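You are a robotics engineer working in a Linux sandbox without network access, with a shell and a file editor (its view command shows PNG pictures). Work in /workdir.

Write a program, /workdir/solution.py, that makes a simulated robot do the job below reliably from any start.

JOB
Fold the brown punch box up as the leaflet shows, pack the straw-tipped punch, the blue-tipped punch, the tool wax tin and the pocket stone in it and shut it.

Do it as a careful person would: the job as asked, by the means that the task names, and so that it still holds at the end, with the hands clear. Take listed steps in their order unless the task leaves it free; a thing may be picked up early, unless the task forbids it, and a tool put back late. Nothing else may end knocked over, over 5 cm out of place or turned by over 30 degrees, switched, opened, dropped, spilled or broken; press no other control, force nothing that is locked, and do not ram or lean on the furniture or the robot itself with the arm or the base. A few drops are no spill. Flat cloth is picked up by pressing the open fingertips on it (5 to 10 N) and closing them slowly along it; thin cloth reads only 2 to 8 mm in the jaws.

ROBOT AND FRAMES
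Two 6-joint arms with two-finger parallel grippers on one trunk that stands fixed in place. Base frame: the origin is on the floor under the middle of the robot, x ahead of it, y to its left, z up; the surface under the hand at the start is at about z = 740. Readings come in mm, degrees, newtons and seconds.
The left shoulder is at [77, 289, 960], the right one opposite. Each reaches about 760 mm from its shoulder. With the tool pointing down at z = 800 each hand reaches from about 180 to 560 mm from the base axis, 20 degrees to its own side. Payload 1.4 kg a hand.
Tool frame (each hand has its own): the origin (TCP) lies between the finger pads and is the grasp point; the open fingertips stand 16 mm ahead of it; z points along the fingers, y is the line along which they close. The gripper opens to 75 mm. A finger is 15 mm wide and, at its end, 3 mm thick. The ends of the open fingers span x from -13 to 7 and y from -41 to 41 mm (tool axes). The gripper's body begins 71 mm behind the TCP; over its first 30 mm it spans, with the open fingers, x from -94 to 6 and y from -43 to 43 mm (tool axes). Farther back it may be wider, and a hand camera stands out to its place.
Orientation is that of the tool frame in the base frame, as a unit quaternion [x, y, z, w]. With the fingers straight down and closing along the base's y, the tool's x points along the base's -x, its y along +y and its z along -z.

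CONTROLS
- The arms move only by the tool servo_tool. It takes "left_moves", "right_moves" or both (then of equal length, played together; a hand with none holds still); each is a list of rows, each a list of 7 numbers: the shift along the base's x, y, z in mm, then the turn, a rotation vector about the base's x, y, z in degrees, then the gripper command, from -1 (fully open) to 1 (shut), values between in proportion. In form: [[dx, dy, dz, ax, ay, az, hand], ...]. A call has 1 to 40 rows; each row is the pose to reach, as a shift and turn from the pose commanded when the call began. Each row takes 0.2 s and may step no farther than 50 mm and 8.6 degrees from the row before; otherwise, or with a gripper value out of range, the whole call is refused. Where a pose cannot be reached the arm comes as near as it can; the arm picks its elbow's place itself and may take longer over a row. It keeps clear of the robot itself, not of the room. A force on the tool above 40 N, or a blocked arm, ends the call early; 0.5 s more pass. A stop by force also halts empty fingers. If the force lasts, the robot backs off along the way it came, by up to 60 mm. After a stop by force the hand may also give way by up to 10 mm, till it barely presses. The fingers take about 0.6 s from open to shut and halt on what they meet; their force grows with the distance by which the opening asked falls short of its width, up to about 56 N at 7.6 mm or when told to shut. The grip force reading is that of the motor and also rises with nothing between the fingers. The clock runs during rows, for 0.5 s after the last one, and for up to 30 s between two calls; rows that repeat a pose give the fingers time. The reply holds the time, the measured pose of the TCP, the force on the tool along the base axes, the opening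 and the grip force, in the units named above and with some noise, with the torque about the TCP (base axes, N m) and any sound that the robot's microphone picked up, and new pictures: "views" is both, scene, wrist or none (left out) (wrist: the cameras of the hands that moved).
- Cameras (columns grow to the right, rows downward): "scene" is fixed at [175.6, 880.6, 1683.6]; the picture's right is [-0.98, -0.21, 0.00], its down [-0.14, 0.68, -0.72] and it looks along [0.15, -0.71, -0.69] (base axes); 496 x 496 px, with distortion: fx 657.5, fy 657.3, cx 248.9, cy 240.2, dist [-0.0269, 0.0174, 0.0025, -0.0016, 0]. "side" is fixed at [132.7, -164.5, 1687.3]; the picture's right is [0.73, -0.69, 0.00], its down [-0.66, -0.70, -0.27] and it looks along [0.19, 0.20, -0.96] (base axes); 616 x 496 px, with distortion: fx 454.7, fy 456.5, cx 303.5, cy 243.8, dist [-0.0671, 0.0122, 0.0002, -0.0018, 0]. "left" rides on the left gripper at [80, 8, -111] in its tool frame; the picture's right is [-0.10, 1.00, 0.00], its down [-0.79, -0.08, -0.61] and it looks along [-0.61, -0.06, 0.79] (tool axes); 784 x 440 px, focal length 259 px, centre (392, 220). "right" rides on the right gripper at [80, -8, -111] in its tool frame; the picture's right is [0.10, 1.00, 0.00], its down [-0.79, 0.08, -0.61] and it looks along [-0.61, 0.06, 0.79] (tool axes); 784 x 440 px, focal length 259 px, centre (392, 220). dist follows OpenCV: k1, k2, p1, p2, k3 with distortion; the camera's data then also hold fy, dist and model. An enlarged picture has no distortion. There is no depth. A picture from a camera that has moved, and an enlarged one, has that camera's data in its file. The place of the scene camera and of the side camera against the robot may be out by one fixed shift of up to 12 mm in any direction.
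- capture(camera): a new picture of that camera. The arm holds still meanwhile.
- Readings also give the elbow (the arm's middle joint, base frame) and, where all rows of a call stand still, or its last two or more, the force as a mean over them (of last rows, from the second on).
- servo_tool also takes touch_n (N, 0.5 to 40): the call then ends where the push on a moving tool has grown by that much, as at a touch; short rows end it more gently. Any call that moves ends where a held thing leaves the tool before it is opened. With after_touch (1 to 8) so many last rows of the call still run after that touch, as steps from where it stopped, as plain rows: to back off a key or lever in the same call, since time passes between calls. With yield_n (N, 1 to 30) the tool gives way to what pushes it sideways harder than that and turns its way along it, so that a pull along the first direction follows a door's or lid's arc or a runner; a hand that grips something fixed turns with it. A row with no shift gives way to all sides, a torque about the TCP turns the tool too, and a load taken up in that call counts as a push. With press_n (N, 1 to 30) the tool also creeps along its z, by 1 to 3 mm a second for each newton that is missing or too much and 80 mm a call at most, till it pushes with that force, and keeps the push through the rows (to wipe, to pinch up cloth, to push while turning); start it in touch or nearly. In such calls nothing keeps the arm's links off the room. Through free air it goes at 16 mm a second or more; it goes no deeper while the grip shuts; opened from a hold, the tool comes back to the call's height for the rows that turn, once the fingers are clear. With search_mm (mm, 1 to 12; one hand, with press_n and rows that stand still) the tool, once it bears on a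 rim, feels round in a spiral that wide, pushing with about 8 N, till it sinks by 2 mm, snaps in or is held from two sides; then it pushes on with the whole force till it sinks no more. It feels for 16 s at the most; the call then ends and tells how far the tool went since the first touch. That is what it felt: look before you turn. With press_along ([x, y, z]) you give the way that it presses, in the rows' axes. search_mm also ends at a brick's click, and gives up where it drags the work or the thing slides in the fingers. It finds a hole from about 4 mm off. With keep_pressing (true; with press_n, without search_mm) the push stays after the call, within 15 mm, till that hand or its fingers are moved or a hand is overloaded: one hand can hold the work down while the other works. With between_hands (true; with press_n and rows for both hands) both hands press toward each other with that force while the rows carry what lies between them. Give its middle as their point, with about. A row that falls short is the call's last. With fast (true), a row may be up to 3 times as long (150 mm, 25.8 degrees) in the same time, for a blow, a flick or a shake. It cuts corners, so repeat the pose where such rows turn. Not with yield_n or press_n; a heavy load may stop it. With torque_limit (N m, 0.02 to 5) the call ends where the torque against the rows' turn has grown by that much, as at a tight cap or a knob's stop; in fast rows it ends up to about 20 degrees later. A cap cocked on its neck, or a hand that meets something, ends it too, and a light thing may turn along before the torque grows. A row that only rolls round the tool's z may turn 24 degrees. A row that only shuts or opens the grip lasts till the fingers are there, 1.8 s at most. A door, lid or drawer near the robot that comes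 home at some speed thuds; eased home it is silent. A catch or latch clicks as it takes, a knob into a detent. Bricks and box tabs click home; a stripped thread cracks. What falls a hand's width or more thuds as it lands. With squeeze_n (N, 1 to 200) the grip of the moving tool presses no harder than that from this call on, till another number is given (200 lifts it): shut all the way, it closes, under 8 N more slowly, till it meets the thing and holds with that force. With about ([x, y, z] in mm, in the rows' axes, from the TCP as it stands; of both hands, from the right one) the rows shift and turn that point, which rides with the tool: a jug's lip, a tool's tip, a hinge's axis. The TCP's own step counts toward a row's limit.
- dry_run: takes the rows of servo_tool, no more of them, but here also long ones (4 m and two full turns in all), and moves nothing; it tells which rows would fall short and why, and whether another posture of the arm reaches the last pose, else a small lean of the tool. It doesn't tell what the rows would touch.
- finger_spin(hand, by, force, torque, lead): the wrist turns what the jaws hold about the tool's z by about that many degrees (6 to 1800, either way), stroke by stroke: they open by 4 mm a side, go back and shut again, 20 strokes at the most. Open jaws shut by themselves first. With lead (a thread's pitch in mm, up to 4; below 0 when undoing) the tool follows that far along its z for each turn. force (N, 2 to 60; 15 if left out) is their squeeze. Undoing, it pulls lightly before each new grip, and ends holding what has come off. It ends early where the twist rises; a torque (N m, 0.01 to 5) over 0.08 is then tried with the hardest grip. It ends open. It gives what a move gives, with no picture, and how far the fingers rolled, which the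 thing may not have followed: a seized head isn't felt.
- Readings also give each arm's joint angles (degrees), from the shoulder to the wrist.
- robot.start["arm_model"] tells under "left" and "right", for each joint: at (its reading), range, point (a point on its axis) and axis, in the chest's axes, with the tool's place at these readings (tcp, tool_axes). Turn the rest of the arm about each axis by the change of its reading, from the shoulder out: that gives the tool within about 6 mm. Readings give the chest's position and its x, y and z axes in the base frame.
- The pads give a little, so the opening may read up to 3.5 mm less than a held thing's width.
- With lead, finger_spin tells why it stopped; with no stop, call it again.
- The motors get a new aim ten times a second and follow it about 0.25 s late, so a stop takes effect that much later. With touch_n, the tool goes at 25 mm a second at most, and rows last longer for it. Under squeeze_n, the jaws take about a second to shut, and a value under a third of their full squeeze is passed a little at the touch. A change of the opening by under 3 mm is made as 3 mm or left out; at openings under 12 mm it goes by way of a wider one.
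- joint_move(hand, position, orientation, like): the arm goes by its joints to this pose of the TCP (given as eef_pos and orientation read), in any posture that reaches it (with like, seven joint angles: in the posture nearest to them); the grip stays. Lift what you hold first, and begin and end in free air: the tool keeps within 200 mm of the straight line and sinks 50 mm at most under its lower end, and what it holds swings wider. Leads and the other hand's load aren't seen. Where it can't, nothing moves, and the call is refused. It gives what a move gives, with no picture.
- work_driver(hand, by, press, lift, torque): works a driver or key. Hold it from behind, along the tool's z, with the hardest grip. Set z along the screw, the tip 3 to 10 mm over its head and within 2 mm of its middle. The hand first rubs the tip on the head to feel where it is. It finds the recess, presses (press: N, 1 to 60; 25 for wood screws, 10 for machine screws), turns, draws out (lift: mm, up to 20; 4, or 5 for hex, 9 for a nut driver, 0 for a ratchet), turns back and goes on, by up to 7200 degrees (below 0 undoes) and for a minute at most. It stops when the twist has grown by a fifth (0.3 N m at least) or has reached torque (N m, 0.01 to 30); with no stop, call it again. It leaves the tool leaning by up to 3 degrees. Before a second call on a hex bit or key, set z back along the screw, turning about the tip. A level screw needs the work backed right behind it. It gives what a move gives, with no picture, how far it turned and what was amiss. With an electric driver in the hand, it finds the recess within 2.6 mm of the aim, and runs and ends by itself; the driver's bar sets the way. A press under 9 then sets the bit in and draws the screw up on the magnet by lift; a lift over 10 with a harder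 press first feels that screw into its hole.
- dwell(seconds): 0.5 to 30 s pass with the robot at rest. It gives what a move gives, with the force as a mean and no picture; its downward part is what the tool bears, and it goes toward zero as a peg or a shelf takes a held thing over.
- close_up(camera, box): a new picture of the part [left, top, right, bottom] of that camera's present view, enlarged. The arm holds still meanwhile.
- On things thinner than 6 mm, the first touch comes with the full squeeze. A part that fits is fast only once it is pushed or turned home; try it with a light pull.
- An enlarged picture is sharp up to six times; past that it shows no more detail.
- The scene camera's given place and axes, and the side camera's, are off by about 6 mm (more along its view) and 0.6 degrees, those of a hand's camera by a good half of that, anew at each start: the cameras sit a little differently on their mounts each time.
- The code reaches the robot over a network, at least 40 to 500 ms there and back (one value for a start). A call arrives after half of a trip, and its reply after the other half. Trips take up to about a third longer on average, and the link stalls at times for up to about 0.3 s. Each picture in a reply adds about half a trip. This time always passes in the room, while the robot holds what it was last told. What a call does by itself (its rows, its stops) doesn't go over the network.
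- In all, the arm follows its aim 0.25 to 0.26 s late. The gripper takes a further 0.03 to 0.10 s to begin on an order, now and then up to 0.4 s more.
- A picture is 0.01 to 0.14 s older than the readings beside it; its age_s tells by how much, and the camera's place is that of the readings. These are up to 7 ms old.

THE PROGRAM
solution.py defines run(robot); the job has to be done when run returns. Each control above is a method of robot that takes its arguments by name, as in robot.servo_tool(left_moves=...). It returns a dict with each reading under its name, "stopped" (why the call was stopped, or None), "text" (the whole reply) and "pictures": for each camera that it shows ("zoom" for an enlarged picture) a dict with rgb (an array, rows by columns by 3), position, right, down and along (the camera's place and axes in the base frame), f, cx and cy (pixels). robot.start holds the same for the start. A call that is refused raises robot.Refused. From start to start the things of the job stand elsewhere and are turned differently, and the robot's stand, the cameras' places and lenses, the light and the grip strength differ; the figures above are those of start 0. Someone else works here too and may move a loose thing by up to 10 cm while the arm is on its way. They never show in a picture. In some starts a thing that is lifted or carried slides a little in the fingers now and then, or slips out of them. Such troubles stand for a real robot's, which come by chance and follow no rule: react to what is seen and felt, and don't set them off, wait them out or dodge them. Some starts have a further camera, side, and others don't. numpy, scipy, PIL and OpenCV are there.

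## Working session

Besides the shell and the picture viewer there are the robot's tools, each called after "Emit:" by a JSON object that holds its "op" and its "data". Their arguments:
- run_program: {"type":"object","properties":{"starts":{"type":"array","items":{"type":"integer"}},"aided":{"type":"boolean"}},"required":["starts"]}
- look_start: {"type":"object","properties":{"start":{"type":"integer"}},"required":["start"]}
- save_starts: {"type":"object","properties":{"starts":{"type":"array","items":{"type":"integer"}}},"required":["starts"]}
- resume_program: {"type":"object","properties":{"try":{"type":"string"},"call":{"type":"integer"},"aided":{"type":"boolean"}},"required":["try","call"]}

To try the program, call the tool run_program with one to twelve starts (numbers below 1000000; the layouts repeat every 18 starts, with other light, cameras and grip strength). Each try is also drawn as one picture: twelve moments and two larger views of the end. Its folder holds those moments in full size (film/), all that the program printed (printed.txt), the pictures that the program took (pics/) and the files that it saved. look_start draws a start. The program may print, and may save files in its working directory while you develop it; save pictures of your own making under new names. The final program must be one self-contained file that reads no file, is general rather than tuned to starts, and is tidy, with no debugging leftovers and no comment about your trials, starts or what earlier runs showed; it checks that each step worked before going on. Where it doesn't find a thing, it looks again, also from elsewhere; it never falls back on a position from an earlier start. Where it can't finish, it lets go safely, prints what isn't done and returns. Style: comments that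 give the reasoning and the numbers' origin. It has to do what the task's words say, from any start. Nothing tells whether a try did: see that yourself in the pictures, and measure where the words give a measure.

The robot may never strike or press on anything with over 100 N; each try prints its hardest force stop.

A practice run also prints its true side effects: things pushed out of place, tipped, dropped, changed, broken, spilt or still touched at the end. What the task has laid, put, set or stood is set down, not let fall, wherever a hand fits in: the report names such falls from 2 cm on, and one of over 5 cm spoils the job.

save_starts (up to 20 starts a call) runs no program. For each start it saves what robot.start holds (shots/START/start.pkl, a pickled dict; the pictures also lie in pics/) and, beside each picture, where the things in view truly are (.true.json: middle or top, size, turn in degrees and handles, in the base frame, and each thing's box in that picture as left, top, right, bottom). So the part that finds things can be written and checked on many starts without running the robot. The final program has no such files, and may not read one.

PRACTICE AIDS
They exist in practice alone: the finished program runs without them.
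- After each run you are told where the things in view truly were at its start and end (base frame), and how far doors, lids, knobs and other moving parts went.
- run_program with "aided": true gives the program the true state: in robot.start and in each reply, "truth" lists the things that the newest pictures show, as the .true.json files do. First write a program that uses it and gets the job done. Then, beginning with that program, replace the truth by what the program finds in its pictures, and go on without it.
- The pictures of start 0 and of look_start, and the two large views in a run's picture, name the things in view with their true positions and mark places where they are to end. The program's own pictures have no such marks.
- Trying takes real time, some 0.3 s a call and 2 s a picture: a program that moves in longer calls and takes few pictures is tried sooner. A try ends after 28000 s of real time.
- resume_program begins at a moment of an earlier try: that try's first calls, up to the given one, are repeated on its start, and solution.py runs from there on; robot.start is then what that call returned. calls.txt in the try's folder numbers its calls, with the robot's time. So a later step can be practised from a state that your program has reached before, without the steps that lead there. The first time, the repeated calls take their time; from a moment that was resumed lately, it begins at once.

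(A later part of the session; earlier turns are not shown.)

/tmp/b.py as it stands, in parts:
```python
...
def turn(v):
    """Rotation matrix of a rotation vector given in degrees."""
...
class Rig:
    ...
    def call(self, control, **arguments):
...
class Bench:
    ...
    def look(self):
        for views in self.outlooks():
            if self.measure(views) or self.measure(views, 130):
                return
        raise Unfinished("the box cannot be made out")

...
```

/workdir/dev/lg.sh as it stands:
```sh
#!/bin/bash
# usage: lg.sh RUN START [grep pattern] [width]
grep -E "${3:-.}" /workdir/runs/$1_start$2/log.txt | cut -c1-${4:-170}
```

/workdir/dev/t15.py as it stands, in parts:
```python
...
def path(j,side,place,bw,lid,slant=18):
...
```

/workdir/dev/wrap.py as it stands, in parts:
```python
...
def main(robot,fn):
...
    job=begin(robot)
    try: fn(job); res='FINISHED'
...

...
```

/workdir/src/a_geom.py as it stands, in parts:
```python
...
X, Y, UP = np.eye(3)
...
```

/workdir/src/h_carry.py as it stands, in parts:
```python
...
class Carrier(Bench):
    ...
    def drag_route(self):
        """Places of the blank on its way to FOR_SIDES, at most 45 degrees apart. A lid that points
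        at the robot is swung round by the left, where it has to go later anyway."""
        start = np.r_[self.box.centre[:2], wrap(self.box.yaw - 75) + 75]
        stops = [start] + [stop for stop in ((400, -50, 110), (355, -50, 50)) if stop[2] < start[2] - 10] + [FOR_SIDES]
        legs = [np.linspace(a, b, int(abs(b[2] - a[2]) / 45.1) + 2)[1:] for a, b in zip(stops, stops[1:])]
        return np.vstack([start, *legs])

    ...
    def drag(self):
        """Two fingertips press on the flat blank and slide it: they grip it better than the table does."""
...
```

```bash
cd /workdir; cat src/d_rig.py; cat dev/wrap.py
```

```text
from c_view import *
# ----------------------------------------------------------------------------------------------
# The arms. Their joints are soft springs, so a wanted force is asked for by aiming past the
# contact, and the lag that friction causes is added to each joint's aim in advance.
# ----------------------------------------------------------------------------------------------
TIP = vec(0.5, 0, 16)                                    # the fingertips' middle, tool frame
JOINTS = [0, 1, 3, 4, 5, 6]                              # the third of the seven listed is rigid
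STIFFNESS = np.array([80, 80, 80, 10, 10, 10.0])         # N m a radian, from pressing on the table
FRICTION = np.array([0.13, 0.31, 0.2, 0.32, 0.23, 0.2])  # degrees of lag, from moves in free air
GIVE = np.array([0.05, 0.05, 0.1, 0.55, 0.35, 0.5])      # degrees a N m, unseen by the readings
FULL_OPENING = 75.0
# What the calibration finds for each arm: six joint offsets, the shoulder's shift and tilt, and
# the hand camera's shift and turn. The trunk bows forward by a degree under the arms.
USUAL_ERRORS = np.r_[np.zeros(9), 0, -1, 0, np.zeros(6)]
ERROR_SPREAD = np.r_[0.8, 0.8, 0.8, 2.5, 2.5, 2.5, 6, 4, 3, 0.4, 0.5, 0.4, 3, 3, 3, 0.35, 0.35, 0.35]


class Aim:
    """A waypoint: fingertip, tool axes, opening and the force to exert. None keeps a value."""

    def __init__(self, tip=None, axes=None, opening=None, force=None):
        self.tip, self.axes, self.opening, self.force = tip, axes, opening, force

    def after(self, earlier):
        return Aim(*(old if new is None else new for new, old in zip(vars(self).values(), vars(earlier).values())))


class Chain:
    """An arm's joint axes and its tool at the joint angles `zero`."""

    def __init__(self, zero, points, axes, tcp, tool):
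        self.zero, self.points, self.axes, self.tcp, self.tool = zero, points, axes, tcp, tool

    def moved(self, shift, tilt):
        R, shoulder = turn(tilt), self.points[0]
        return Chain(self.zero, (self.points - shoulder) @ R.T + shoulder + shift, self.axes @ R.T,
                     R @ (self.tcp - shoulder) + shoulder + shift, R @ self.tool)

    def at(self, q):
        """TCP, tool axes, Jacobian (mm and radians a radian) and joint places at these angles."""
        R, t, axes, points = np.eye(3), ZERO, [], []
        for axis, point, angle in zip(self.axes, self.points, q - self.zero):
            axes.append(R @ axis)
            points.append(R @ point + t)
            step = turn(axis * angle)
            t, R = t + R @ (point - step @ point), R @ step
        tcp, axes, points = R @ self.tcp + t, np.array(axes), np.array(points)
        return tcp, R @ self.tool, np.vstack([np.cross(axes, tcp - points).T, axes.T]), points

    def solve(self, tcp, R, q):
        """Joint angles near q for this pose, and whether they reach it."""
        weights = np.repeat([1.0, 200.0], 3)
        for _ in range(15):
            here, axes, J, _ = self.at(q)
            miss = np.r_[tcp - here, np.radians(turn_of(R @ axes.T))] * weights
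            if abs(miss).max() < 0.05:
                break
            J = J * weights[:, None]
            step = np.linalg.solve(J.T @ J + 30 * np.eye(6), J.T @ miss)
            q = q + np.degrees(step) * min(1, 0.5 / abs(step).max())
            q[2] = max(q[2], 12)  # the elbow must not flip over
        return q, np.linalg.norm(miss) < 1

    def weight_torques(self, q):
        """N m at each joint from the arm's own weight, with rough masses for its links."""
        tcp, R, J, p = self.at(q)
        centres = np.array([p[0], (p[1] + p[2]) / 2, (p[2] + p[3]) / 2, p[4], p[5], tcp + R @ vec(-42, 0, -95)])
        moments = ((centres - p[:, None]) * np.triu([0, 1.5, 1.0, 0.5, 0.4, 0.6])[..., None]).sum(1)
        return (np.cross(moments, -9.81e-3 * UP) * J[3:].T).sum(1)


class Arm:
    """`told` is the arm as the robot reckons it, `real` as the calibration finds it."""

    def __init__(self, hand, start):
        model = start["arm_model"][hand]
        chest = np.array(start["chest position"]) - TABLE_TOP
        self.hand = hand
        self.limits = np.array(model["range"])[JOINTS].T
        self.told = Chain(np.array(model["at"])[JOINTS], np.array(model["point"])[JOINTS] + chest,
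                          unit(np.array(model["axis"])[JOINTS]), np.array(model["tcp"]) + chest,
                          Rotation.from_matrix(np.array(model["tool_axes"]).T).as_matrix())
        self.sliding = np.zeros(6)
        self.correct(USUAL_ERRORS)
        self.read(start)
        self.asked = self.opening
        camera = View(start["pictures"][hand])
        tcp, R = self.told.at(self.joints)[:2]
        self.mount = R.T @ (camera.place - tcp), R.T @ camera.axes
        self.anchor()

    def correct(self, errors):
        self.errors = errors
        self.real = self.told.moved(errors[6:9], errors[9:12])

    def misreading(self, q):
        """True minus read joint angles in free air."""
        return self.errors[:6] + GIVE * self.told.weight_torques(q)

    def read(self, reply):
        R = Rotation.from_quat(reply[self.hand + "_orientation"]).as_matrix()
        seed = np.array(reply[self.hand + "_joint angles"])[JOINTS]
        self.joints = self.told.solve(np.array(reply[self.hand + "_eef_pos"]) - TABLE_TOP, R, seed)[0]
        self.opening = reply[self.hand + "_opening"]

    @property
    def load(self):
        """N m that the joints exert on whatever holds the hand back from its aim."""
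        return STIFFNESS * np.radians(self.commanded - FRICTION * self.sliding - self.joints)

    @property
    def force(self):
        """The force that the fingertips exert. The wrist's joints have the least friction and tell the most."""
        _, R, J, _ = self.real.at(self.true_joints)
        doubt = STIFFNESS * np.radians(FRICTION)
        levers = (J[:3].T + np.cross(J[3:].T, R @ TIP)) / 1000
        return np.linalg.lstsq(levers / doubt[:, None], self.load / doubt, rcond=None)[0]

    @property
    def true_joints(self):
        return self.joints + self.misreading(self.joints) - GIVE * self.load

    @property
    def pose(self):
        tcp, R = self.real.at(self.true_joints)[:2]
        return tcp + R @ TIP, R

    @property
    def tip(self):
        return self.pose[0]

    def camera(self, q):
        """The hand camera's true place and axes at these true joint angles."""
        tcp, R = self.real.at(q)[:2]
        return tcp + R @ (self.mount[0] + self.errors[12:15]), R @ turn(self.errors[15:]) @ self.mount[1]

    def anchor(self):
        """Counts further moves from where the arm now rests, which cancels sag and drift."""
        self.commanded = self.joints + FRICTION * self.sliding
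        self.planned = self.true_joints
        self.aim = Aim(*self.pose, self.asked, ZERO)

    def azimuth(self, p):
        """The heading of p from the arm's upright first axis. The wrist rolls 118 to each side of it."""
        return heading(p - self.real.points[0])

    def rough_posture(self, tip, yaw):
        """A half stretched arm, turned toward the tip, with the hand pointing down at this yaw."""
        azimuth = self.azimuth(tip)
        return np.array([azimuth * self.told.axes[0, 2], 50, 90, 50, 90, wrap(yaw - azimuth) * np.sign(self.told.axes[5, 2])])

    def posture(self, tip, R, seed):
        """True joint angles for a fingertip pose, or None. Where the arm is too short or its
        wrist near its stop, the hand leans toward the shoulder as little as will do. The roll may
        fall a few degrees short."""
        for _ in range(30):
            q, reached = self.real.solve(tip - R @ TIP, R, seed)
            read = q - self.misreading(q)
            reached &= read[2] > 28
            if reached and read[3] < 84.5:
                beyond = read - np.clip(read, self.limits[0] + 3, self.limits[1] - 3)
                return None if beyond[:5].any() or abs(beyond[5]) > 8 else q - beyond
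            lean = max(0.3, (read[3] - 84.3) * 0.4) if reached else 3
            R = turn(np.cross(bearing(self.azimuth(tip)), UP) * lean) @ R
        return None

    def command(self, q, force):
        """The joint angles to ask for so that the arm comes to q and pushes with this force."""
        _, R, J, _ = self.real.at(q)
        torques = J.T @ np.r_[force, np.cross(R @ TIP, force)] / 1000
        return q - self.misreading(q) + np.degrees(torques / STIFFNESS) + GIVE * torques


class Rig:
    """Both arms and the cameras."""

    def __init__(self, robot):
        self.robot = robot
        self.arms = {hand: Arm(hand, robot.start) for hand in HANDS}
        self.table_colours = {name: View(p).table for name, p in robot.start["pictures"].items()}
        self.clicks = 0

    def call(self, control, **arguments):
        try:
            reply = getattr(self.robot, control)(**arguments)
        except self.robot.Refused as refusal:
            raise Trouble(f"{control} was refused: {refusal}") from None
        if "left_eef_pos" in reply:
            for arm in self.arms.values():
                arm.read(reply)
        self.clicks += sum(line.count("click") for line in reply["text"].splitlines() if line.startswith("heard"))
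        return reply

    def relative_rows(self, hand, commands):
        """The robot's rows for these joint commands and openings."""
        arm = self.arms[hand]
        origin, axes = arm.told.at(arm.commanded)[:2]
        return [np.r_[tcp - origin, turn_of(R @ axes.T), np.clip(1 - 2 * command[6] / FULL_OPENING, -1, 1)].tolist()
                for command in commands for tcp, R in [arm.told.at(command[:6])[:2]]]

    def split(self, steps):
        """A row may step 50 mm and 8.6 degrees, so longer steps are cut up."""
        before, rows = {hand: np.r_[self.arms[hand].commanded, self.arms[hand].asked] for hand in steps[0]}, []
        for step in steps:
            poses = [(self.arms[hand].told.at(before[hand][:6]), self.arms[hand].told.at(step[hand][:6])) for hand in step]
            size = max(max(np.linalg.norm(b[0] - a[0]) / 45, np.linalg.norm(turn_of(b[1] @ a[1].T)) / 8) for a, b in poses)
            rows += [{hand: before[hand] + (step[hand] - before[hand]) * s for hand in step}
                     for s in np.linspace(0, 1, int(size) + 2)[1:]]
            before = step
        return rows

    def send(self, steps, **options):
        """Plays steps, each of which gives joint commands and an opening for the moving hands."""
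        while steps:
            steps = self.split(steps)
            part = steps[:40]
            moves = {hand + "_moves": self.relative_rows(hand, [step[hand] for step in part]) for hand in part[0]}
            reply = self.call("servo_tool", **moves, **options)
            for hand, command in part[-1].items():
                self.arms[hand].commanded, self.arms[hand].asked = command[:6], command[6]
            slip = re.search(r"row (\d+).*left the tool", reply["stopped"] or "")
            shortfall = max(map(float, re.findall(r"short by ([\d.]+) mm", reply["text"])), default=0)
            # After any stop the robot counts from where both hands have got to.
            if slip:
                # Card that shifts between the fingers passes for a slip, so the move goes on.
                held = {hand: np.r_[arm.commanded, arm.asked] for hand, arm in self.arms.items()}
                steps = [{**held, **step} for step in steps[int(slip[1]):] or steps[-1:]]
                for arm in self.arms.values():
                    arm.commanded = arm.joints
            elif reply["stopped"] or shortfall > 15:
                for arm in self.arms.values():
                    arm.sliding = np.zeros(6)
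                    arm.anchor()
                raise Trouble(reply["stopped"] or "a pose was out of reach")
            else:
                steps = steps[40:]

    def plan(self, paths, pace):
        """Rows of (joint command, opening) for each hand, and the state that they end in."""
        rows = {hand: [] for hand in paths}
        state = {hand: (self.arms[hand].aim, self.arms[hand].planned, self.arms[hand].sliding) for hand in paths}
        for i in range(max(map(len, paths.values()))):
            legs = {hand: (state[hand][0], path[min(i, len(path) - 1)].after(state[hand][0]))
                    for hand, path in paths.items()}
            count = int(np.ceil(max(max(np.linalg.norm(b.tip - a.tip) / pace,
                                        np.linalg.norm(turn_of(b.axes @ a.axes.T)) / 7,
                                        np.linalg.norm(b.force - a.force) / 2.5,
                                        abs(b.opening - a.opening) / 25, 1) for a, b in legs.values())))
            for hand, (a, b) in legs.items():
                arm, (_, q, sliding) = self.arms[hand], state[hand]
                for s in np.arange(1, count + 1) / count:
                    R = turn(turn_of(b.axes @ a.axes.T) * s) @ a.axes
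                    previous, q = q, arm.posture(a.tip + (b.tip - a.tip) * s, R, q)
                    if q is None:
                        raise Trouble(f"the {hand} hand cannot reach {b.tip.round()}")
                    sliding = np.clip(sliding + (q - previous) / 0.15, -1, 1)
                    command = arm.command(q, a.force + (b.force - a.force) * s) + FRICTION * sliding
                    rows[hand].append(np.r_[command, a.opening + (b.opening - a.opening) * s])
                state[hand] = b, q, sliding
        return rows, state

    def move(self, paths, pace=30, hold=1):
        """Moves the hands together through their waypoints, at `pace` mm a row."""
        rows, state = self.plan(paths, pace)
        steps = [dict(zip(rows, commands)) for commands in zip(*rows.values())]
        self.send(steps + steps[-1:] * hold)
        for hand in paths:
            self.arms[hand].aim, self.arms[hand].planned, self.arms[hand].sliding = state[hand]

    def go(self, hand, *path, **options):
        self.move({hand: path}, **options)

    def travel(self, goals, height):
        """Takes the hands to their goals by way of `height`, and settles them there."""
        paths = {}
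        for hand, goal in goals.items():
            arm = self.arms[hand]
            here, goal = arm.aim, goal.after(arm.aim)
            up, above = (at_height(aim.tip, max(aim.tip[2], height)) for aim in (here, goal))
            if np.linalg.norm((goal.tip - here.tip)[:2]) < 20 and np.linalg.norm(turn_of(goal.axes @ here.axes.T)) < 20:
                up = above = (here.tip + goal.tip) / 2
            middle, roll = (up + above) / 2, turn_of(goal.axes @ here.axes.T)
            # The short way round can lead through the wrist's stop; the way by its middle cannot.
            halfway = turn(roll / 2) @ here.axes if np.linalg.norm(roll) < 110 else attitude(arm.azimuth(middle))
            paths[hand] = [Aim(up, force=ZERO), Aim(middle, halfway), Aim(above, goal.axes, goal.opening), goal]
        self.move(paths, pace=35)
        self.settle(*goals)

    def settle(self, *hands):
        """In free air: closes the gap between where the fingertips are and where they should be."""
        wanted = {hand: self.arms[hand].aim for hand in hands}
        for attempt in range(3):
            for hand in hands:
                self.arms[hand].anchor()
            if attempt == 2 or all(np.linalg.norm(wanted[h].tip - self.arms[h].tip) < 1.5 for h in hands):
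                break
            self.move({hand: [wanted[hand]] for hand in hands})

    def jaws(self, hand, opening, squeeze=200, rows=4):
        """Works the fingers alone: on card, closing them during a move can pass for a slip."""
        arm = self.arms[hand]
        arm.asked = arm.aim.opening = opening
        self.send([{hand: np.r_[arm.commanded, opening]}] * rows, squeeze_n=squeeze)
        return arm.opening

    def view(self, camera, picture=None):
        picture = picture or self.call("capture", camera=camera)["pictures"][camera]
        view = View(picture, self.table_colours[camera])
        if camera in HANDS:
            view.place, view.axes = self.arms[camera].camera(self.arms[camera].true_joints)
        return view


"""Development harness: logs against the truth, saves views, and pickles the job for resuming."""
import sys,os,pickle,glob,time,traceback; sys.path[:0]=[os.path.dirname(os.path.abspath(__file__))] if os.path.exists(os.path.dirname(os.path.abspath(__file__))+'/j_job.py') else ['/workdir/src']
import j_job,g_bench,d_rig,h_carry
from j_job import *
np.set_printoptions(suppress=True,linewidth=200,precision=1)
ALIAS={'lid flap':'flap','left lid wing':'left wing','right lid wing':'right wing'}
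class D: truth=Box(); things={}; n=0; log=[]; cheat=True; aided=False; seen=set(); tilt=0; job=None; verbose=True; fresh=set(); trace=False; forces=False; prev=None
def short(n): return ''.join(w[0] for w in n.split())
def read(r):
    if r.get('truth'): D.fresh=set()
    for t in r.get('truth') or []:
        D.aided=True; n=t['name'].replace('brown punch box','').strip(); n=ALIAS.get(n,n)
        if n=='': D.truth=Box(np.array(t['centre'],float),wrap(t['yaw']+90),D.truth.angles); D.tilt=t['tilt']; D.fresh.add('base')
        elif n in NAMES: D.truth.angles[n]=t['now']; D.fresh.add(n)
        elif 'centre' in t: D.things[n]=t
def desc(b): return ' '.join(f'{short(n)}={a:.0f}' for n,a in b.angles.items() if abs(a)>.6)
_call=Rig.call
class Spy:
    def __init__(s,r): s.r=r; s.start=r.start; s.Refused=r.Refused
    def __getattr__(s,name):
        def f(**k):
            r=getattr(s.r,name)(**k); D.n+=1; read(r); D.last=r
            if 'left_eef_pos' in r: D.servo=r
            ex=[l for l in r['text'].split('\n') if l and not l.startswith(('left_','right_','chest','time','stop')) and 'joints allow' not in l and 'picture' not in l and '.png' not in l and l!='taken' and 'times;' not in l]
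            if ex or r.get('stopped'): print('  !!',D.n,name,str(ex)[:260],r.get('stopped'))
            if D.forces and name=='servo_tool':
                fr=sys._getframe(1)
                while fr.f_code.co_filename.endswith('d_rig.py'): fr=fr.f_back
                print('    f',D.n,fr.f_code.co_name,fr.f_lineno,len(k.get('right_moves') or k.get('left_moves')),np.array(r['left_wrist_force']),np.array(r['right_wrist_force']),'o',r['right_opening'],'g',r['right_gripper_force'],np.array(r['right_eef_pos']),(r['stopped'] or '')[:20])
            if D.trace and name=='servo_tool':
                read(s.r.capture(camera=D.trace if isinstance(D.trace,str) else 'side')); D.n+=1
                fr=sys._getframe(1); 
                while fr.f_code.co_filename.endswith('d_rig.py'): fr=fr.f_back
                now=dict(D.truth.angles); pl=D.truth.place; pv=D.prev or ({k:0 for k in now},pl*0); ch=' '.join(f'{short(k)}={a:.0f}' for k,a in now.items() if abs(a-pv[0][k])>1.5)
                if ch or abs(wrap(pl-pv[1])).max()>1.5: print('    ~',D.n,fr.f_code.co_name,fr.f_lineno,pl if abs(wrap(pl-pv[1])).max()>1.5 else '',ch); D.prev=(now,pl)
            return r
        return f
def key(r): return np.array([r['time_s'],r['left_eef_pos'][0],r['right_eef_pos'][0]])
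def mark(job,tag):
    job.rig.call('dwell',seconds=.5); rb=job.rig.robot; job.rig.robot=None
    pickle.dump((job,D.truth,D.things,D.n),open('/workdir/dev/state2/%.1f_%.1f_%.1f.pkl'%tuple(key(D.last)),'wb')); job.rig.robot=rb; print('MARK',tag,'call',D.n,'t',D.last['time_s'])
def begin(robot):
    robot=Spy(robot)
    if robot.start['time_s']>0:
        f=min(glob.glob('/workdir/dev/state2/*.pkl'),key=lambda f:abs(np.array(os.path.basename(f)[:-4].split('_'),float)-key(robot.start)).sum())
        job,D.truth,D.things,D.n=pickle.load(open(f,'rb')); job.rig.robot=robot; D.aided='truth' in robot.start
        for a in job.arms.values(): a.asked=getattr(a,'asked',a.aim.opening)
        if abs(np.array(os.path.basename(f)[:-4].split('_'),float)-key(robot.start)).sum()>.5:
            print('NO EXACT STATE',f)
            for a in job.arms.values(): a.read(robot.start); a.sliding*=0; a.anchor()
            job.rig.call('capture',camera='scene'); job.rig.call('capture',camera='right'); job.box=Box(D.truth.centre-job.off,D.truth.yaw,D.truth.angles); job.unsure={}
    else: job=Job(robot); read(robot.start)
    D.job=job; return job
def tips(job,tag=''):
    print('   ',D.n,tag,' | '.join(f"{h[0]} {a.tip} lag {a.aim.tip-a.tip} o {a.opening}" for h,a in job.arms.items()))
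def T(job,tag='',h='right'):
    job.rig.call('capture',camera=h); print('    T',D.n,tag,D.truth.place,desc(D.truth))
def zoom(job,cam='side',half=130,P=None):
    if not hasattr(job,'cams'): return
    v=job.cams[cam]; P=job.box.centre+20*UP if P is None else P; c=v.project(P); h=half*v.focal[0]/np.linalg.norm(P-v.place); H,W=v.shape; hx=h*W/H; c=np.clip(c,[hx,h],[W-hx,H-h])
    job.rig.call('close_up',camera=cam,box=[int(c[0]-hx),int(c[1]-h),int(c[0]+hx),int(c[1]+h)]); print('    Z',D.n,desc(D.truth))
_measure=Bench.measure
def measure(self,views,reach=0):
    before,unsure=self.box,dict(self.unsure); raw=[(v.rgb,v.place.copy(),v.axes.copy(),v.table) for v in views]; t0=time.process_time()
    ok=_measure(self,views,reach); n,sh=agreement(views,self.box); who=sys._getframe(2).f_code.co_name+'/'+sys._getframe(1).f_code.co_name
    s=f'  {D.n} {who} {"ok" if ok else "FAIL"} n{n} {sh:.2f}'+(' R' if reach else '')
    if D.aided:
        tr=D.truth; err={k:self.box.angles[k]-tr.angles[k] for k in NAMES[1:]}; d=wrap(self.box.place-tr.place)
        s+=f' d{d} '+' '.join(f'{short(k)}={tr.angles[k]:.0f}{err[k]:+.0f}' for k in err if k in unsure or abs(err[k])>4)
        with open('views.pkl','ab') as f: pickle.dump((D.n,raw,before,unsure,Box(tr.centre,tr.yaw,tr.angles),who),f)
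        if D.cheat and (not ok or abs(d).max()>15): self.box=Box(tr.centre-getattr(self,'off',ZERO),tr.yaw,tr.angles); self.unsure={}; ok=True; s+=' CHEAT POSE'
        elif D.cheat:
            bad={k:tr.angles[k] for k in err if abs(err[k])>8}
            if bad: self.box=self.box.bent(bad); s+=' CHEAT'
    else:
        s+=f' {self.box.place} '+' '.join(f'{short(k)}={self.box.angles[k]:.0f}' for k in unsure)
        with open('views.pkl','ab') as f: pickle.dump((D.n,raw,before,unsure,self.box,who),f)
    print(s); return ok
Bench.measure=measure
_persist=Bench.persist
def persist(self,what,act,done,tries=4):
    def act2(attempt): mark(self,f'{what} #{attempt}'); act(attempt)
    return _persist(self,what,act2,done,tries)
Bench.persist=persist
_cal=Bench.calibrate
def calibrate(self):
    self.cams={}
    for n,p in self.rig.robot.start['pictures'].items():
        v=View(p); v.shape=v.rgb.shape[:2]; v.rgb=v.red=v.warm=v.light=v.shade=v.clear=None; self.cams[n]=v
    V=_cal(self); print('CAL',len(V),self.box.place,wrap(self.box.place-D.truth.place),*(a.errors[:6] for a in self.arms.values()))
    self.off=D.truth.centre-self.box.centre; return V
Bench.calibrate=calibrate
_carry=Carrier.carry
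def carry(self,thing,hand,places,*a):
    t=D.things.get(thing.name); print('  carry',D.n,thing.name,hand,thing.centre,f'{thing.yaw:.0f}',t and (t['centre'],t['yaw']),'->',places[:1]); return _carry(self,thing,hand,places,*a)
Carrier.carry=carry
_sight=Carrier.sight
def sight(self,thing,views,floor=0.0,sure=0.55):
    with open('sights.pkl','ab') as f: pickle.dump((D.n,[(v.rgb,v.place.copy(),v.axes.copy(),v.table) for v in views[:3]],thing.name,floor,D.things.get(thing.name)),f)
    sc=max(spot_thing(v,thing,floor)[0] for v in views[:3]); ok=_sight(self,thing,views,floor,sure); t=D.things.get(thing.name)
    if len(views)<4: print('  sight',D.n,sys._getframe(1).f_code.co_name,thing.name[:6],ok,f'{sc:.2f}',(thing.centre+self.off+TABLE_TOP-t['centre'])[:2] if t and ok else thing.centre)
    return ok
Carrier.sight=sight
def main(robot,fn):
    out=sys.stdout; sys.stdout=open('log.txt','w',buffering=1); t0=time.time()
    job=begin(robot)
    try: fn(job); res='FINISHED'
    except Exception as e: res='FAILED '+repr(e)[:100]; traceback.print_exc(file=sys.stdout)
    print(res); print('END',D.n,D.truth.place,desc(D.truth),'cpu',round(time.process_time()),'real',round(time.time()-t0))
    sys.stdout.close(); sys.stdout=out; print(res,D.n)

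def F(job,tag='',h='right'):
    job.rig.call('capture',camera=h); a=D.truth.angles; arm=job.arms[h]; loc=(arm.tip+job.off*[1,1,0]-D.truth.centre*[1,1,0])@turn(UP*D.truth.yaw)
    print(f"    F {D.n} {tag}: fw {a['front wall']:.1f} wt {a['wall top']:.1f} iw {a['inner wall']:.1f} sum {a['wall top']+a['inner wall']:.1f} box",D.truth.place,'tilt',D.tilt,'tip',loc,'o',arm.opening,'gf',D.servo[h+'_gripper_force'],'F',np.array(D.servo[h+'_wrist_force']),'clicks',job.rig.clicks)
```

```bash
cd /workdir; for s in 1 5 8 9; do echo "== $s"; dev/lg.sh 073 $s 'MARK|look/|persist/|trying|!!|END|CAL' 150 | head -34; done
```

```text
== 1
CAL 21 [ 433.   -45.  -148.8] [-10.    3.    0.2] [-0.1 -0.3  0.4  2.4  1.6  1.9] [ 0.3 -0.4  0.7 -0.2  0.2 -0. ]
clearing the bench: the tool wax tin is not between the fingers; trying again
MARK raising the right side #0 call 110 t 173.5
MARK moving the box #0 call 111 t 174.6
  125 persist/look ok n447 0.94 d[-11.    2.6   0. ] 
MARK moving the box #1 call 126 t 195.0
  142 persist/look ok n443 0.96 d[-10.5   0.9   0.8] 
MARK moving the box #2 call 143 t 217.4
  158 persist/look ok n416 0.97 d[-10.1   1.6  -0.1] 
MARK moving the box #3 call 159 t 238.8
  173 persist/look FAIL n61 0.12 d[-23.   4. -12.]  CHEAT POSE
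MARK moving the box #4 call 174 t 258.9
  191 persist/look ok n458 0.96 d[-10.6   1.8   0.7] 
MARK moving the box #5 call 192 t 281.3
  208 persist/look FAIL n66 0.12 d[-31.8   4.4 -15.7]  CHEAT POSE
MARK moving the box #6 call 209 t 303.9
  225 persist/look FAIL n56 0.10 d[-25.5   4.  -15. ]  CHEAT POSE
MARK moving the box #7 call 226 t 326.3
  241 persist/look FAIL n31 0.06 d[-35.   7. -21.]  CHEAT POSE
MARK moving the box #8 call 242 t 348.4
  256 persist/look ok n270 0.51 d[-16.6   1.9  -2.5] rs=0+4 CHEAT POSE
MARK moving the box #9 call 257 t 368.9
  273 persist/look ok n504 0.95 d[-11.3   1.1   0.8] 
END 273 [373. -55.  57.]  cpu 36 real 443
== 5
CAL 20 [ 504.2 -140.5  146.2] [-3.8  7.5  1.2] [-0.7  0.4 -0.9  4.5  0.4 -2.7] [ 0.5  0.5  0.  -2.2 -0.6 -1.6]
MARK raising the right side #0 call 94 t 150.1
MARK moving the box #0 call 95 t 151.2
  112 persist/look FAIL n35 0.07 d[-21.  25. -13.]  CHEAT POSE
MARK moving the box #1 call 113 t 176.1
  131 persist/look ok n452 0.94 d[-5.6  5.8  0.9] 
MARK moving the box #2 call 132 t 199.7
  149 persist/look FAIL n42 0.07 d[-24.3   8.9 -18.1]  CHEAT POSE
MARK moving the box #3 call 150 t 222.4
  167 persist/look FAIL n34 0.06 d[-19.4   9.2 -16. ]  CHEAT POSE
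MARK moving the box #4 call 168 t 245.0
  185 persist/look FAIL n28 0.05 d[-38.  13. -29.]  CHEAT POSE
MARK moving the box #5 call 186 t 268.4
  203 persist/look FAIL n30 0.06 d[-30.  12. -21.]  CHEAT POSE
MARK moving the box #6 call 204 t 291.5
  222 persist/look FAIL n50 0.10 d[-25.  12. -17.]  CHEAT POSE
MARK moving the box #7 call 223 t 315.0
  240 persist/look FAIL n84 0.16 d[-21.  11. -13.]  CHEAT POSE
MARK moving the box #8 call 241 t 337.6
  259 persist/look ok n528 0.93 d[-7.3  4.4  0.8] 
MARK moving the box #9 call 260 t 360.6
  275 persist/look ok n496 0.94 d[-8.   4.8  0.8] 
END 275 [371. -61.  57.]  cpu 37 real 423
== 8
CAL 22 [ 429.8  107.4 -160.1] [-2.2 -0.6  0.9] [-0.2 -0.1  0.6  0.6  0.2  1. ] [ 0.7  0.2 -0.3 -1.6  2.  -4.5]
MARK raising the right side #0 call 90 t 149.3
MARK moving the box #0 call 91 t 150.4
  107 persist/look ok n437 0.95 d[-1.3 -1.6  0.3] 
MARK moving the box #1 call 108 t 174.6
  122 persist/look ok n410 0.94 d[-1.9 -2.2  0.6] 
MARK moving the box #2 call 123 t 195.8
  138 persist/look ok n460 0.93 d[-2.7 -1.8  0. ] 
MARK moving the box #3 call 139 t 218.1
  156 persist/look ok n477 0.93 d[-2.5 -1.5  0.3] 
MARK moving the box #4 call 157 t 241.7
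  175 persist/look FAIL n73 0.12 d[-16.7   1.8 -12.3]  CHEAT POSE
MARK moving the box #5 call 176 t 267.4
  192 persist/look FAIL n36 0.07 d[-25.   2. -20.]  CHEAT POSE
MARK moving the box #6 call 193 t 291.7
  210 persist/look ok n515 0.92 d[-2.9 -1.9  0.2] 
MARK moving the box #7 call 211 t 316.2
  229 persist/look ok n502 0.93 d[-1.9 -2.   0.3] 
MARK moving the box #8 call 230 t 340.9
  244 persist/look ok n474 0.93 d[-2.9 -2.4  0.6] 
MARK moving the box #9 call 245 t 362.1
  261 persist/look ok n428 0.92 d[-3.6 -2.  -0.1] 
END 261 [341.  -7.   8.]  cpu 36 real 416
== 9
CAL 22 [461.2  -1.5 171.1] [ 8.2 -2.5  0.1] [-0.1  0.1 -0.1 -3.1 -0.2  0.3] [-0.3 -0.1  0.2 -2.4 -0.5 -3.7]
MARK raising the right side #0 call 114 t 193.9
MARK moving the box #0 call 115 t 195.1
  133 persist/look ok n435 0.94 d[ 7.  -2.9 -0.7] 
MARK moving the box #1 call 134 t 221.5
  151 persist/look FAIL n79 0.15 d[-14.  -8. -14.]  CHEAT POSE
MARK moving the box #2 call 152 t 247.7
  169 persist/look ok n489 0.96 d[ 6.6 -2.8  0.1] 
MARK moving the box #3 call 170 t 272.8
  187 persist/look FAIL n81 0.14 d[ -9.7  -0.4 -14. ]  CHEAT POSE
MARK moving the box #4 call 188 t 298.1
  204 persist/look FAIL n88 0.15 d[ -5.4  -0.2 -13. ]  CHEAT POSE
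MARK moving the box #5 call 205 t 322.2
  222 persist/look FAIL n42 0.08 d[-10.  -1. -20.]  CHEAT POSE
MARK moving the box #6 call 223 t 348.4
  237 persist/look ok n536 0.93 d[ 6.7 -1.9 -0.5] 
MARK moving the box #7 call 238 t 370.4
  253 persist/look ok n492 0.95 d[ 6.4 -2.7 -0.7] 
MARK moving the box #8 call 254 t 393.4
  271 persist/look ok n449 0.95 d[ 6.3 -2.6 -0.2] 
MARK moving the box #9 call 272 t 419.1
  288 persist/look ok n424 0.93 d[ 6.9 -1.3 -0.3] 
  327 persist/look ok n540 0.97 d[ 5.9 -1.4 -0.5] rs=93-1 rfe=-39-2 rbe=-39+1
MARK raising the left side #0 call 328 t 512.5
  371 persist/look ok n604 0.98 d[ 5.8 -1.5 -0.2] ls=94-1 lfe=-40-3 lbe=-40+0
MARK folding the back ears #0 call 372 t 588.1
MARK moving the box #0 call 373 t 589.3
  390 persist/look ok n695 0.95 d[ 7.2 -1.9  0.1] 
  413 persist/look ok n588 0.77 d[ 6.6 -2.7  0.3] ls=83+10 lbe=93+4 CHEAT
MARK folding the front ears #0 call 414 t 683.6
  439 persist/look ok n658 0.96 d[ 6.8 -1.7  0.3] lfe=81-0
MARK squaring the sides #0 call 440 t 749.2
  457 persist/look ok n725 0.96 d[ 6.7 -2.2  0.3] ls=92-1 rs=92-0
MARK locking the front wall #0 call 458 t 784.8
```

```bash
cd /workdir; cat > solution.py <<'F'
import sys; sys.path[:0]=['/workdir/dev']
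from wrap import *
def f(job):
    mv=job.rig.move
    def move(paths,**k):
        mv(paths,**k)
        if sys._getframe(1).f_code.co_name=='drag':
            job.rig.call('capture',camera='scene'); tr=D.truth
            print(' ',tr.place,' | '.join(f"{h[0]} loc {(a.tip+job.off*[1,1,0]-tr.centre*[1,1,0])@turn(UP*tr.yaw)} lag {a.aim.tip-a.tip} F {a.force}" for h,a in job.arms.items()))
    job.rig.move=move
    for i in range(2):
        print(job.box.place, job.drag_route()[1]); job.drag(); job.look()
def run(robot): main(robot,f)
F
cat src/b_box.py | sed -n 1,158p
```

```text
from a_geom import *
# ----------------------------------------------------------------------------------------------
# The box. Flat coordinates (u, v) start in the middle of the base, u toward the lid and v to the
# left; w is the distance from the card's middle plane toward the inside. The outlines were
# measured in enlarged pictures of the flat blank.
# ----------------------------------------------------------------------------------------------
CARD = 3.0
WALL = 48.0


def mirrored(points):
    return [(u, -v) for u, v in points]


def both_halves(points):
    return points + mirrored(points[::-1])


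def blank_panels():
    """name: (parent, a point of the crease, direction from the crease into the panel, outline).
    Each outline begins and ends on the panel's own crease."""
    panels = {
        "base": (None, (0, 0), (1, 0), both_halves([(-64, 76.5), (64.3, 76.5)])),
        "front wall": ("base", (-64, 0), (-1, 0), both_halves([(-64, 76.4), (-69, 77.6), (-109.1, 77.6)])),
        "wall top": ("front wall", (-109.1, 0), (-1, 0), both_halves([(-109.1, 73.5), (-115.8, 73.5)])),
        "inner wall": ("wall top", (-115.8, 0), (-1, 0), both_halves(
            [(-115.8, 73.5), (-157, 70.4), (-157, 59.4), (-160, 57.7), (-160, 26.4), (-157, 24.7)])),
        "back wall": ("base", (64.3, 0), (1, 0), both_halves([(64.3, 76.3), (109.4, 76.3)])),
        "lid": ("back wall", (109.4, 0), (1, 0), both_halves([(109.4, 72.3), (227.9, 72.3)])),
        "flap": ("lid", (227.9, 0), (1, 0), both_halves([(227.9, 67), (264, 55.5)])),
    }
    side = [(-60.5, 76.5), (-60.5, 120.9), (61, 120.9), (61, 76.5)]
    front_ear = [(-60.5, 79.4), (-117.8, 79.4), (-117.8, 109), (-98, 119.2), (-60.5, 119.2)]
    back_ear = [(61, 79.4), (113.6, 79.4), (113.6, 109.3), (94.5, 119.2), (61, 119.2)]
    wing = [(116, 72.3), (117.5, 79), (122.5, 86.5), (131, 94), (143, 101.5), (156.5, 108.4),
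            (207, 108.4), (220.5, 72.3)]
    for name, sign, flip in (("left", 1, list), ("right", -1, mirrored)):
        panels[name + " side"] = ("base", (0, sign * 76.5), (0, sign), flip(side))
        panels[name + " front ear"] = (name + " side", (-60.5, sign * 99), (-1, 0), flip(front_ear))
        panels[name + " back ear"] = (name + " side", (61, sign * 99), (1, 0), flip(back_ear))
        panels[name + " wing"] = ("lid", (170, sign * 71.8), (0, sign), flip(wing))
    return panels


PANELS = blank_panels()
NAMES = list(PANELS)
SLOTS = [[(-58.7, a), (-54, a), (-54, b), (-58.7, b)] for a, b in ((23.5, 60.2), (-60.2, -23.5))]
# The creases that are fixed once the tabs sit in their slots.
LOCKED = {"front wall": 89.5, "wall top": 84, "inner wall": 95, "left side": 90, "right side": 90,
          "left front ear": 90, "right front ear": 90}


def lineage(name):
    return [] if name is None else [name] + lineage(PANELS[name][0])


# CARRIES[i, j]: panel i moves when the crease of panel j is bent.
CARRIES = np.array([[other in lineage(name) for other in NAMES] for name in NAMES])
RASTER_ORIGIN = np.array([170.0, 130.0])


def panel_raster():
    """The panel's number at each point of the flat blank (2 px a mm), and -1 off the card."""
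    raster = np.full((520, 880), -1, np.int16)
    for k, name in enumerate(NAMES):
        corners = (np.array(PANELS[name][3]) + RASTER_ORIGIN) * 2
        cv2.fillPoly(raster, [np.round(corners).astype(np.int32)], k)
    return raster


RASTER = panel_raster()


def panel_under(uv):
    px = np.clip(np.round((uv + RASTER_ORIGIN) * 2), 0, [879, 519]).astype(int)
    return RASTER[px[..., 1], px[..., 0]]


def edge_points(spacing=3.5):
    """Points along every panel's edges: panel, place, outward direction, and whether the edge is
    a cut, which shows the dark flutes, or a crease."""
    rows = []
    outlines = [(k, PANELS[name][3], 1) for k, name in enumerate(NAMES)] + [(0, slot, -1) for slot in SLOTS]
    for k, outline, sign in outlines:
        corners = np.array(outline, float)
        sign *= np.sign(cv2.contourArea(corners.astype(np.float32), oriented=True))
        for a, b in zip(corners, np.roll(corners, -1, 0)):
            length = np.linalg.norm(b - a)
            if length < 7:
                continue
            along = (b - a) / length
            out = sign * np.array([along[1], -along[0]])
            for s in np.linspace(3, length - 3, max(1, int(length / spacing) - 1)):
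                p = a + along * s
                rows.append((k, *p, 0, *out, 0, panel_under(p + out) in (-1, k)))
    rows = np.array(rows, float)
    return rows[:, 0].astype(int), rows[:, 1:4], rows[:, 4:7], rows[:, 7] > 0


EDGE_PANEL, EDGE_PLACE, EDGE_OUT, EDGE_CUT = edge_points()


class Box:
    """Where the box lies and how far each crease is bent (0 is flat, 90 is folded)."""

    def __init__(self, centre=ZERO, yaw=0.0, angles=None):
        self.centre = at_height(centre, CARD / 2)
        self.yaw = yaw
        self.angles = dict(angles or dict.fromkeys(NAMES, 0.0))

    def bent(self, angles):
        return Box(self.centre, self.yaw, {**self.angles, **angles})

    def frame(self, name):
        parent, crease, into, _ = PANELS[name]
        if parent is None:
            return turn(UP * self.yaw), self.centre
        R, t = self.frame(parent)
        bend = turn(vec(into[1], -into[0]) * self.angles[name])
        return R @ bend, t + R @ (vec(*crease) - bend @ vec(*crease))

    def frames(self):
        R, t = zip(*map(self.frame, NAMES))
        return np.array(R), np.array(t)

    def point(self, name, u, v, w=0.0):
        R, t = self.frame(name)
        return R @ vec(u, v, w) + t

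    def spot(self, u, v, z=0.0):
        """The point at height z over (u, v) of the base's plane."""
        return at_height(self.point("base", u, v), z)

    def outlines(self):
        return [np.array([vec(*corner) for corner in PANELS[name][3]]) @ R.T + t for name, R, t in zip(NAMES, *self.frames())]

    def placed(self, x, y, yaw):
        return Box(vec(x, y), yaw, self.angles)

    def inward(self, name):
        """The direction in which a push folds this panel further."""
        return self.frame(name)[0][:, 2]

    def crease(self, name):
        """The middle of a panel's crease, and the way the panel would point if it were flat."""
        parent, crease, into, _ = PANELS[name]
        R, t = self.frame(parent)
        return R @ vec(*crease) + t, R @ vec(*into)

    @property
    def place(self):
        return np.r_[self.centre[:2], self.yaw]

    @property
    def rear(self):
        return bearing(self.yaw)
```

Emit:
{"op": "resume_program", "data": {"try": "073_start5", "call": 168, "aided": true}}

```text
start 5: the program ran to its end; ended at 292 s after 53 calls; force stops 0; side effects: none; picture: runs/074_start5/film.png
truly, at the start (base frame, mm): brown punch box middle [508.0, -148.0, 741.0], turned 55.0 degrees; straw-tipped punch middle [411.0, 84.0, 749.0], turned 12.0 degrees; brown punch box inside top [506.0, -147.0, 743.0], turned 55.0 degrees; blue-tipped punch middle [547.0, 95.0, 748.0], turned -145.0 degrees; tool wax tin middle [525.0, -419.0, 749.0], turned 170.0 degrees; pocket stone middle [440.0, -368.0, 748.0], turned 64.0 degrees; folded blue t-shirt middle [540.0, 458.0, 769.0], turned -89.0 degrees; folded blue t-shirt middle [536.0, 448.0, 749.0], turned -91.0 degrees; brown punch box right lid wing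 middle [418.0, 22.0, 741.0], turned to 0.0 degrees (shut 90.0, open 0.0)
truly, at the end (base frame, mm): brown punch box middle [381.0, -62.0, 742.0], turned -21.0 degrees; straw-tipped punch middle [585.0, 212.0, 749.0], turned 89.0 degrees; brown punch box inside top [381.0, -60.0, 743.0], turned -21.0 degrees; blue-tipped punch middle [540.0, 234.0, 748.0], turned -91.0 degrees; tool wax tin middle [525.0, -419.0, 749.0], turned 170.0 degrees; pocket stone middle [439.0, -396.0, 748.0], turned -1.0 degrees; brown punch box left lid wing middle [359.0, 130.0, 742.0], turned to 0.5 degrees (shut 90.0, open 0.0); brown punch box wall top middle [340.0, -167.0, 742.0], turned to 0.3 degrees (shut 90.0, open 0.0); brown punch box inner wall middle [331.0, -191.0, 742.0], turned to 0.0 degrees (shut 90.0, open 0.0); brown punch box front wall middle [350.0, -143.0, 742.0], turned to -0.0 degrees (shut 90.0, open 0.0); brown punch box lid middle [441.0, 96.0, 742.0], turned to 0.0 degrees (shut 90.0, open 0.0); brown punch box right front ear middle [441.0, -180.0, 742.0], turned to 0.1 degrees (shut 90.0, open 0.0); brown punch box left back ear middle [319.0, 54.0, 742.0], turned to 0.1 degrees (shut 90.0, open 0.0); brown punch box back wall middle [412.0, 19.0, 741.0], turned to -0.0 degrees (shut 90.0, open 0.0); brown punch box lid flap middle [468.0, 167.0, 742.0], turned to 0.0 degrees (shut 90.0, open 0.0); brown punch box right side middle [473.0, -97.0, 742.0], turned to 0.2 degrees (shut 90.0, open 0.0)
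truly, parts that move: brown punch box right lid wing turns from 90 (shut) to 0 (open) degrees: 0 at the start, 0 to 0.2 on the way, 0.2 at the end; brown punch box left back ear turns from 90 (shut) to 0 (open) degrees: 0 at the start, 0 to 0.1 on the way, 0.1 at the end; brown punch box left side turns from 90 (shut) to 0 (open) degrees: -0 at the start, -0 to 0.2 on the way, 0.2 at the end; brown punch box back wall turns from 90 (shut) to 0 (open) degrees: -0 at the start, -0 to -0 on the way, -0 at the end; brown punch box left lid wing turns from 90 (shut) to 0 (open) degrees: 0 at the start, 0 to 0.5 on the way, 0.5 at the end; brown punch box right back ear turns from 90 (shut) to 0 (open) degrees: 0 at the start, 0 to 0.3 on the way, 0.3 at the end; brown punch box lid turns from 90 (shut) to 0 (open) degrees: -0 at the start, -0 to 0.1 on the way, 0 at the end; brown punch box lid flap turns from 90 (shut) to 0 (open) degrees: 0 at the start, 0 to 0 on the way, 0 at the end
FINISHED 221
```

```bash
cd /workdir; cat runs/074_start5/log.txt | cut -c1-230
```

```text
[393.2 -53.5  92. ] [355. -50.  50.]
  172 drag/glance ok n199 0.93 d[-4.5  5.   1.1] 
  [397. -61.  92.] l loc [78.4 28.2  3.1] lag [-1.8 -1.3 -1.1] F [-0.2 -0.6 -5.8] | r loc [-83.6 -29.2   2.9] lag [-0.9  1.1 -0.9] F [ 0.2  0.7 -5.9]
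  [397. -61.  92.] l loc [80.2 27.   3.2] lag [ 4.1  3.2 -1.2] F [ 0.3  0.1 -4.8] | r loc [-82.6 -23.5   3.8] lag [-21.   -3.   -1.8] F [-1.6  0.4 -5.2]
  [393. -60.  89.] l loc [80.8 26.6  3.2] lag [ 9.7  3.  -1.2] F [ 1.5  0.8 -5.2] | r loc [-85.9   1.9   3.8] lag [-12.1   0.2  -1.8] F [-2.6  0.8 -5.1]
  [391. -58.  85.] l loc [82.4 24.8  2.8] lag [10.1 -1.8 -0.8] F [ 2.4  0.6 -6.1] | r loc [-87.9  28.9   3.5] lag [-2.   0.2 -1.5] F [-2.6  1.4 -6.4]
  [391. -59.  80.] l loc [82.5 21.   3. ] lag [ 4.4 -4.2 -1. ] F [ 2.9 -1.1 -7.7] | r loc [-87.3  47.8   3.5] lag [-0.6 -0.3 -1.5] F [-2.6  2.  -6.4]
  [392. -60.  79.] l loc [80.8 13.3  3. ] lag [-5.3 -0.2 -1. ] F [ 2.5 -2.2 -6.9] | r loc [-86.8  50.3   3.3] lag [ 2.1 -1.3 -1.3] F [-2.3  1.8 -5.2]
  [392. -61.  78.] l loc [78.4 10.   3.9] lag [-9.5  4.  -1.9] F [ 1.8 -2.3 -5.9] | r loc [-86.8  49.3   3.1] lag [ 2.4 -1.3 -1.1] F [-2.   1.5 -5. ]
  [392. -61.  78.] l loc [77.7  9.   3.4] lag [-10.2   4.8  -1.4] F [ 1.  -2.  -5.4] | r loc [-86.9  49.3   3.1] lag [ 2.5 -1.3 -1.1] F [-1.7  1.2 -5.1]
  [392. -61.  78.] l loc [78.6  9.1 33. ] lag [-0.1 -0.9  0.5] F [-0.  -0.4 -0.7] | r loc [-86.9  49.7  35.9] lag [ 0.3 -0.1 -2.7] F [ 0.2  0.8 -1.5]
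  195 f/look FAIL n20 0.04 d[-37.  11. -28.]  CHEAT POSE
[388.2 -53.5  78. ] [355. -50.  50.]
  198 drag/glance ok n255 0.92 d[-4.1  4.9  1.4] 
  [392. -61.  78.] l loc [78.  38.9  3.5] lag [-0.6 -2.6 -1.5] F [-0.  -1.2 -6.3] | r loc [-76.7 -41.4   2.5] lag [-1.9  1.5 -0.5] F [-0.1  0.4 -5.2]
  [392. -61.  78.] l loc [78.8 39.   3.4] lag [ 3.6  0.4 -1.4] F [ 0.5 -1.6 -5.8] | r loc [-74.9 -39.8   3.4] lag [-20.8  -1.6  -1.4] F [-2.1  0.1 -4.8]
  [389. -61.  76.] l loc [79.2 39.   3.1] lag [ 6.   1.4 -1.1] F [ 1.2 -1.3 -4.9] | r loc [-80.5 -19.9   3.4] lag [-12.6   0.6  -1.4] F [-3.4  0.4 -5.5]
  [385. -61.  73.] l loc [79.9 36.9  3.5] lag [ 5.6  1.3 -1.5] F [ 2.1 -1.5 -5.9] | r loc [-84.2  -0.4   3.3] lag [-2.8  0.3 -1.3] F [-3.7  0.6 -5.4]
  [381. -61.  69.] l loc [81.4 31.1  3.2] lag [-0.2  0.8 -1.2] F [ 2.2 -1.7 -5.5] | r loc [-87.5  12.8   3.5] lag [ 2.1  0.1 -1.5] F [-3.6  0.4 -4.9]
  [381. -62.  69.] l loc [83.1 29.7  3.4] lag [-2.1  0.6 -1.4] F [ 2.1 -2.2 -5.9] | r loc [-87.   13.5   3.4] lag [ 2.6  0.3 -1.4] F [-3.4  0.3 -4.8]
  [381. -62.  69.] l loc [82.5 25.3  4.3] lag [-6.   2.7 -2.3] F [ 1.8 -2.7 -6.3] | r loc [-87.1  13.6   3.4] lag [ 2.7  0.4 -1.4] F [-3.2  0.6 -5.7]
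  [381. -62.  69.] l loc [81.7 24.3  3.8] lag [-6.6  3.9 -1.8] F [ 1.4 -2.5 -5.4] | r loc [-87.5  13.7   3.2] lag [ 2.9  0.7 -1.2] F [-2.9  1.1 -5.8]
  [381. -62.  69.] l loc [82.7 24.9 34.8] lag [ 0.2 -1.1 -1. ] F [ 0.1 -0.8 -1.2] | r loc [-86.3  12.9  32.9] lag [-1.2 -0.9  0.3] F [-0.1 -0.  -0.6]
  221 f/look FAIL n35 0.07 d[-26.  12. -19.]  CHEAT POSE
FINISHED
END 221 [381. -62.  69.]  cpu 3 real 68
```

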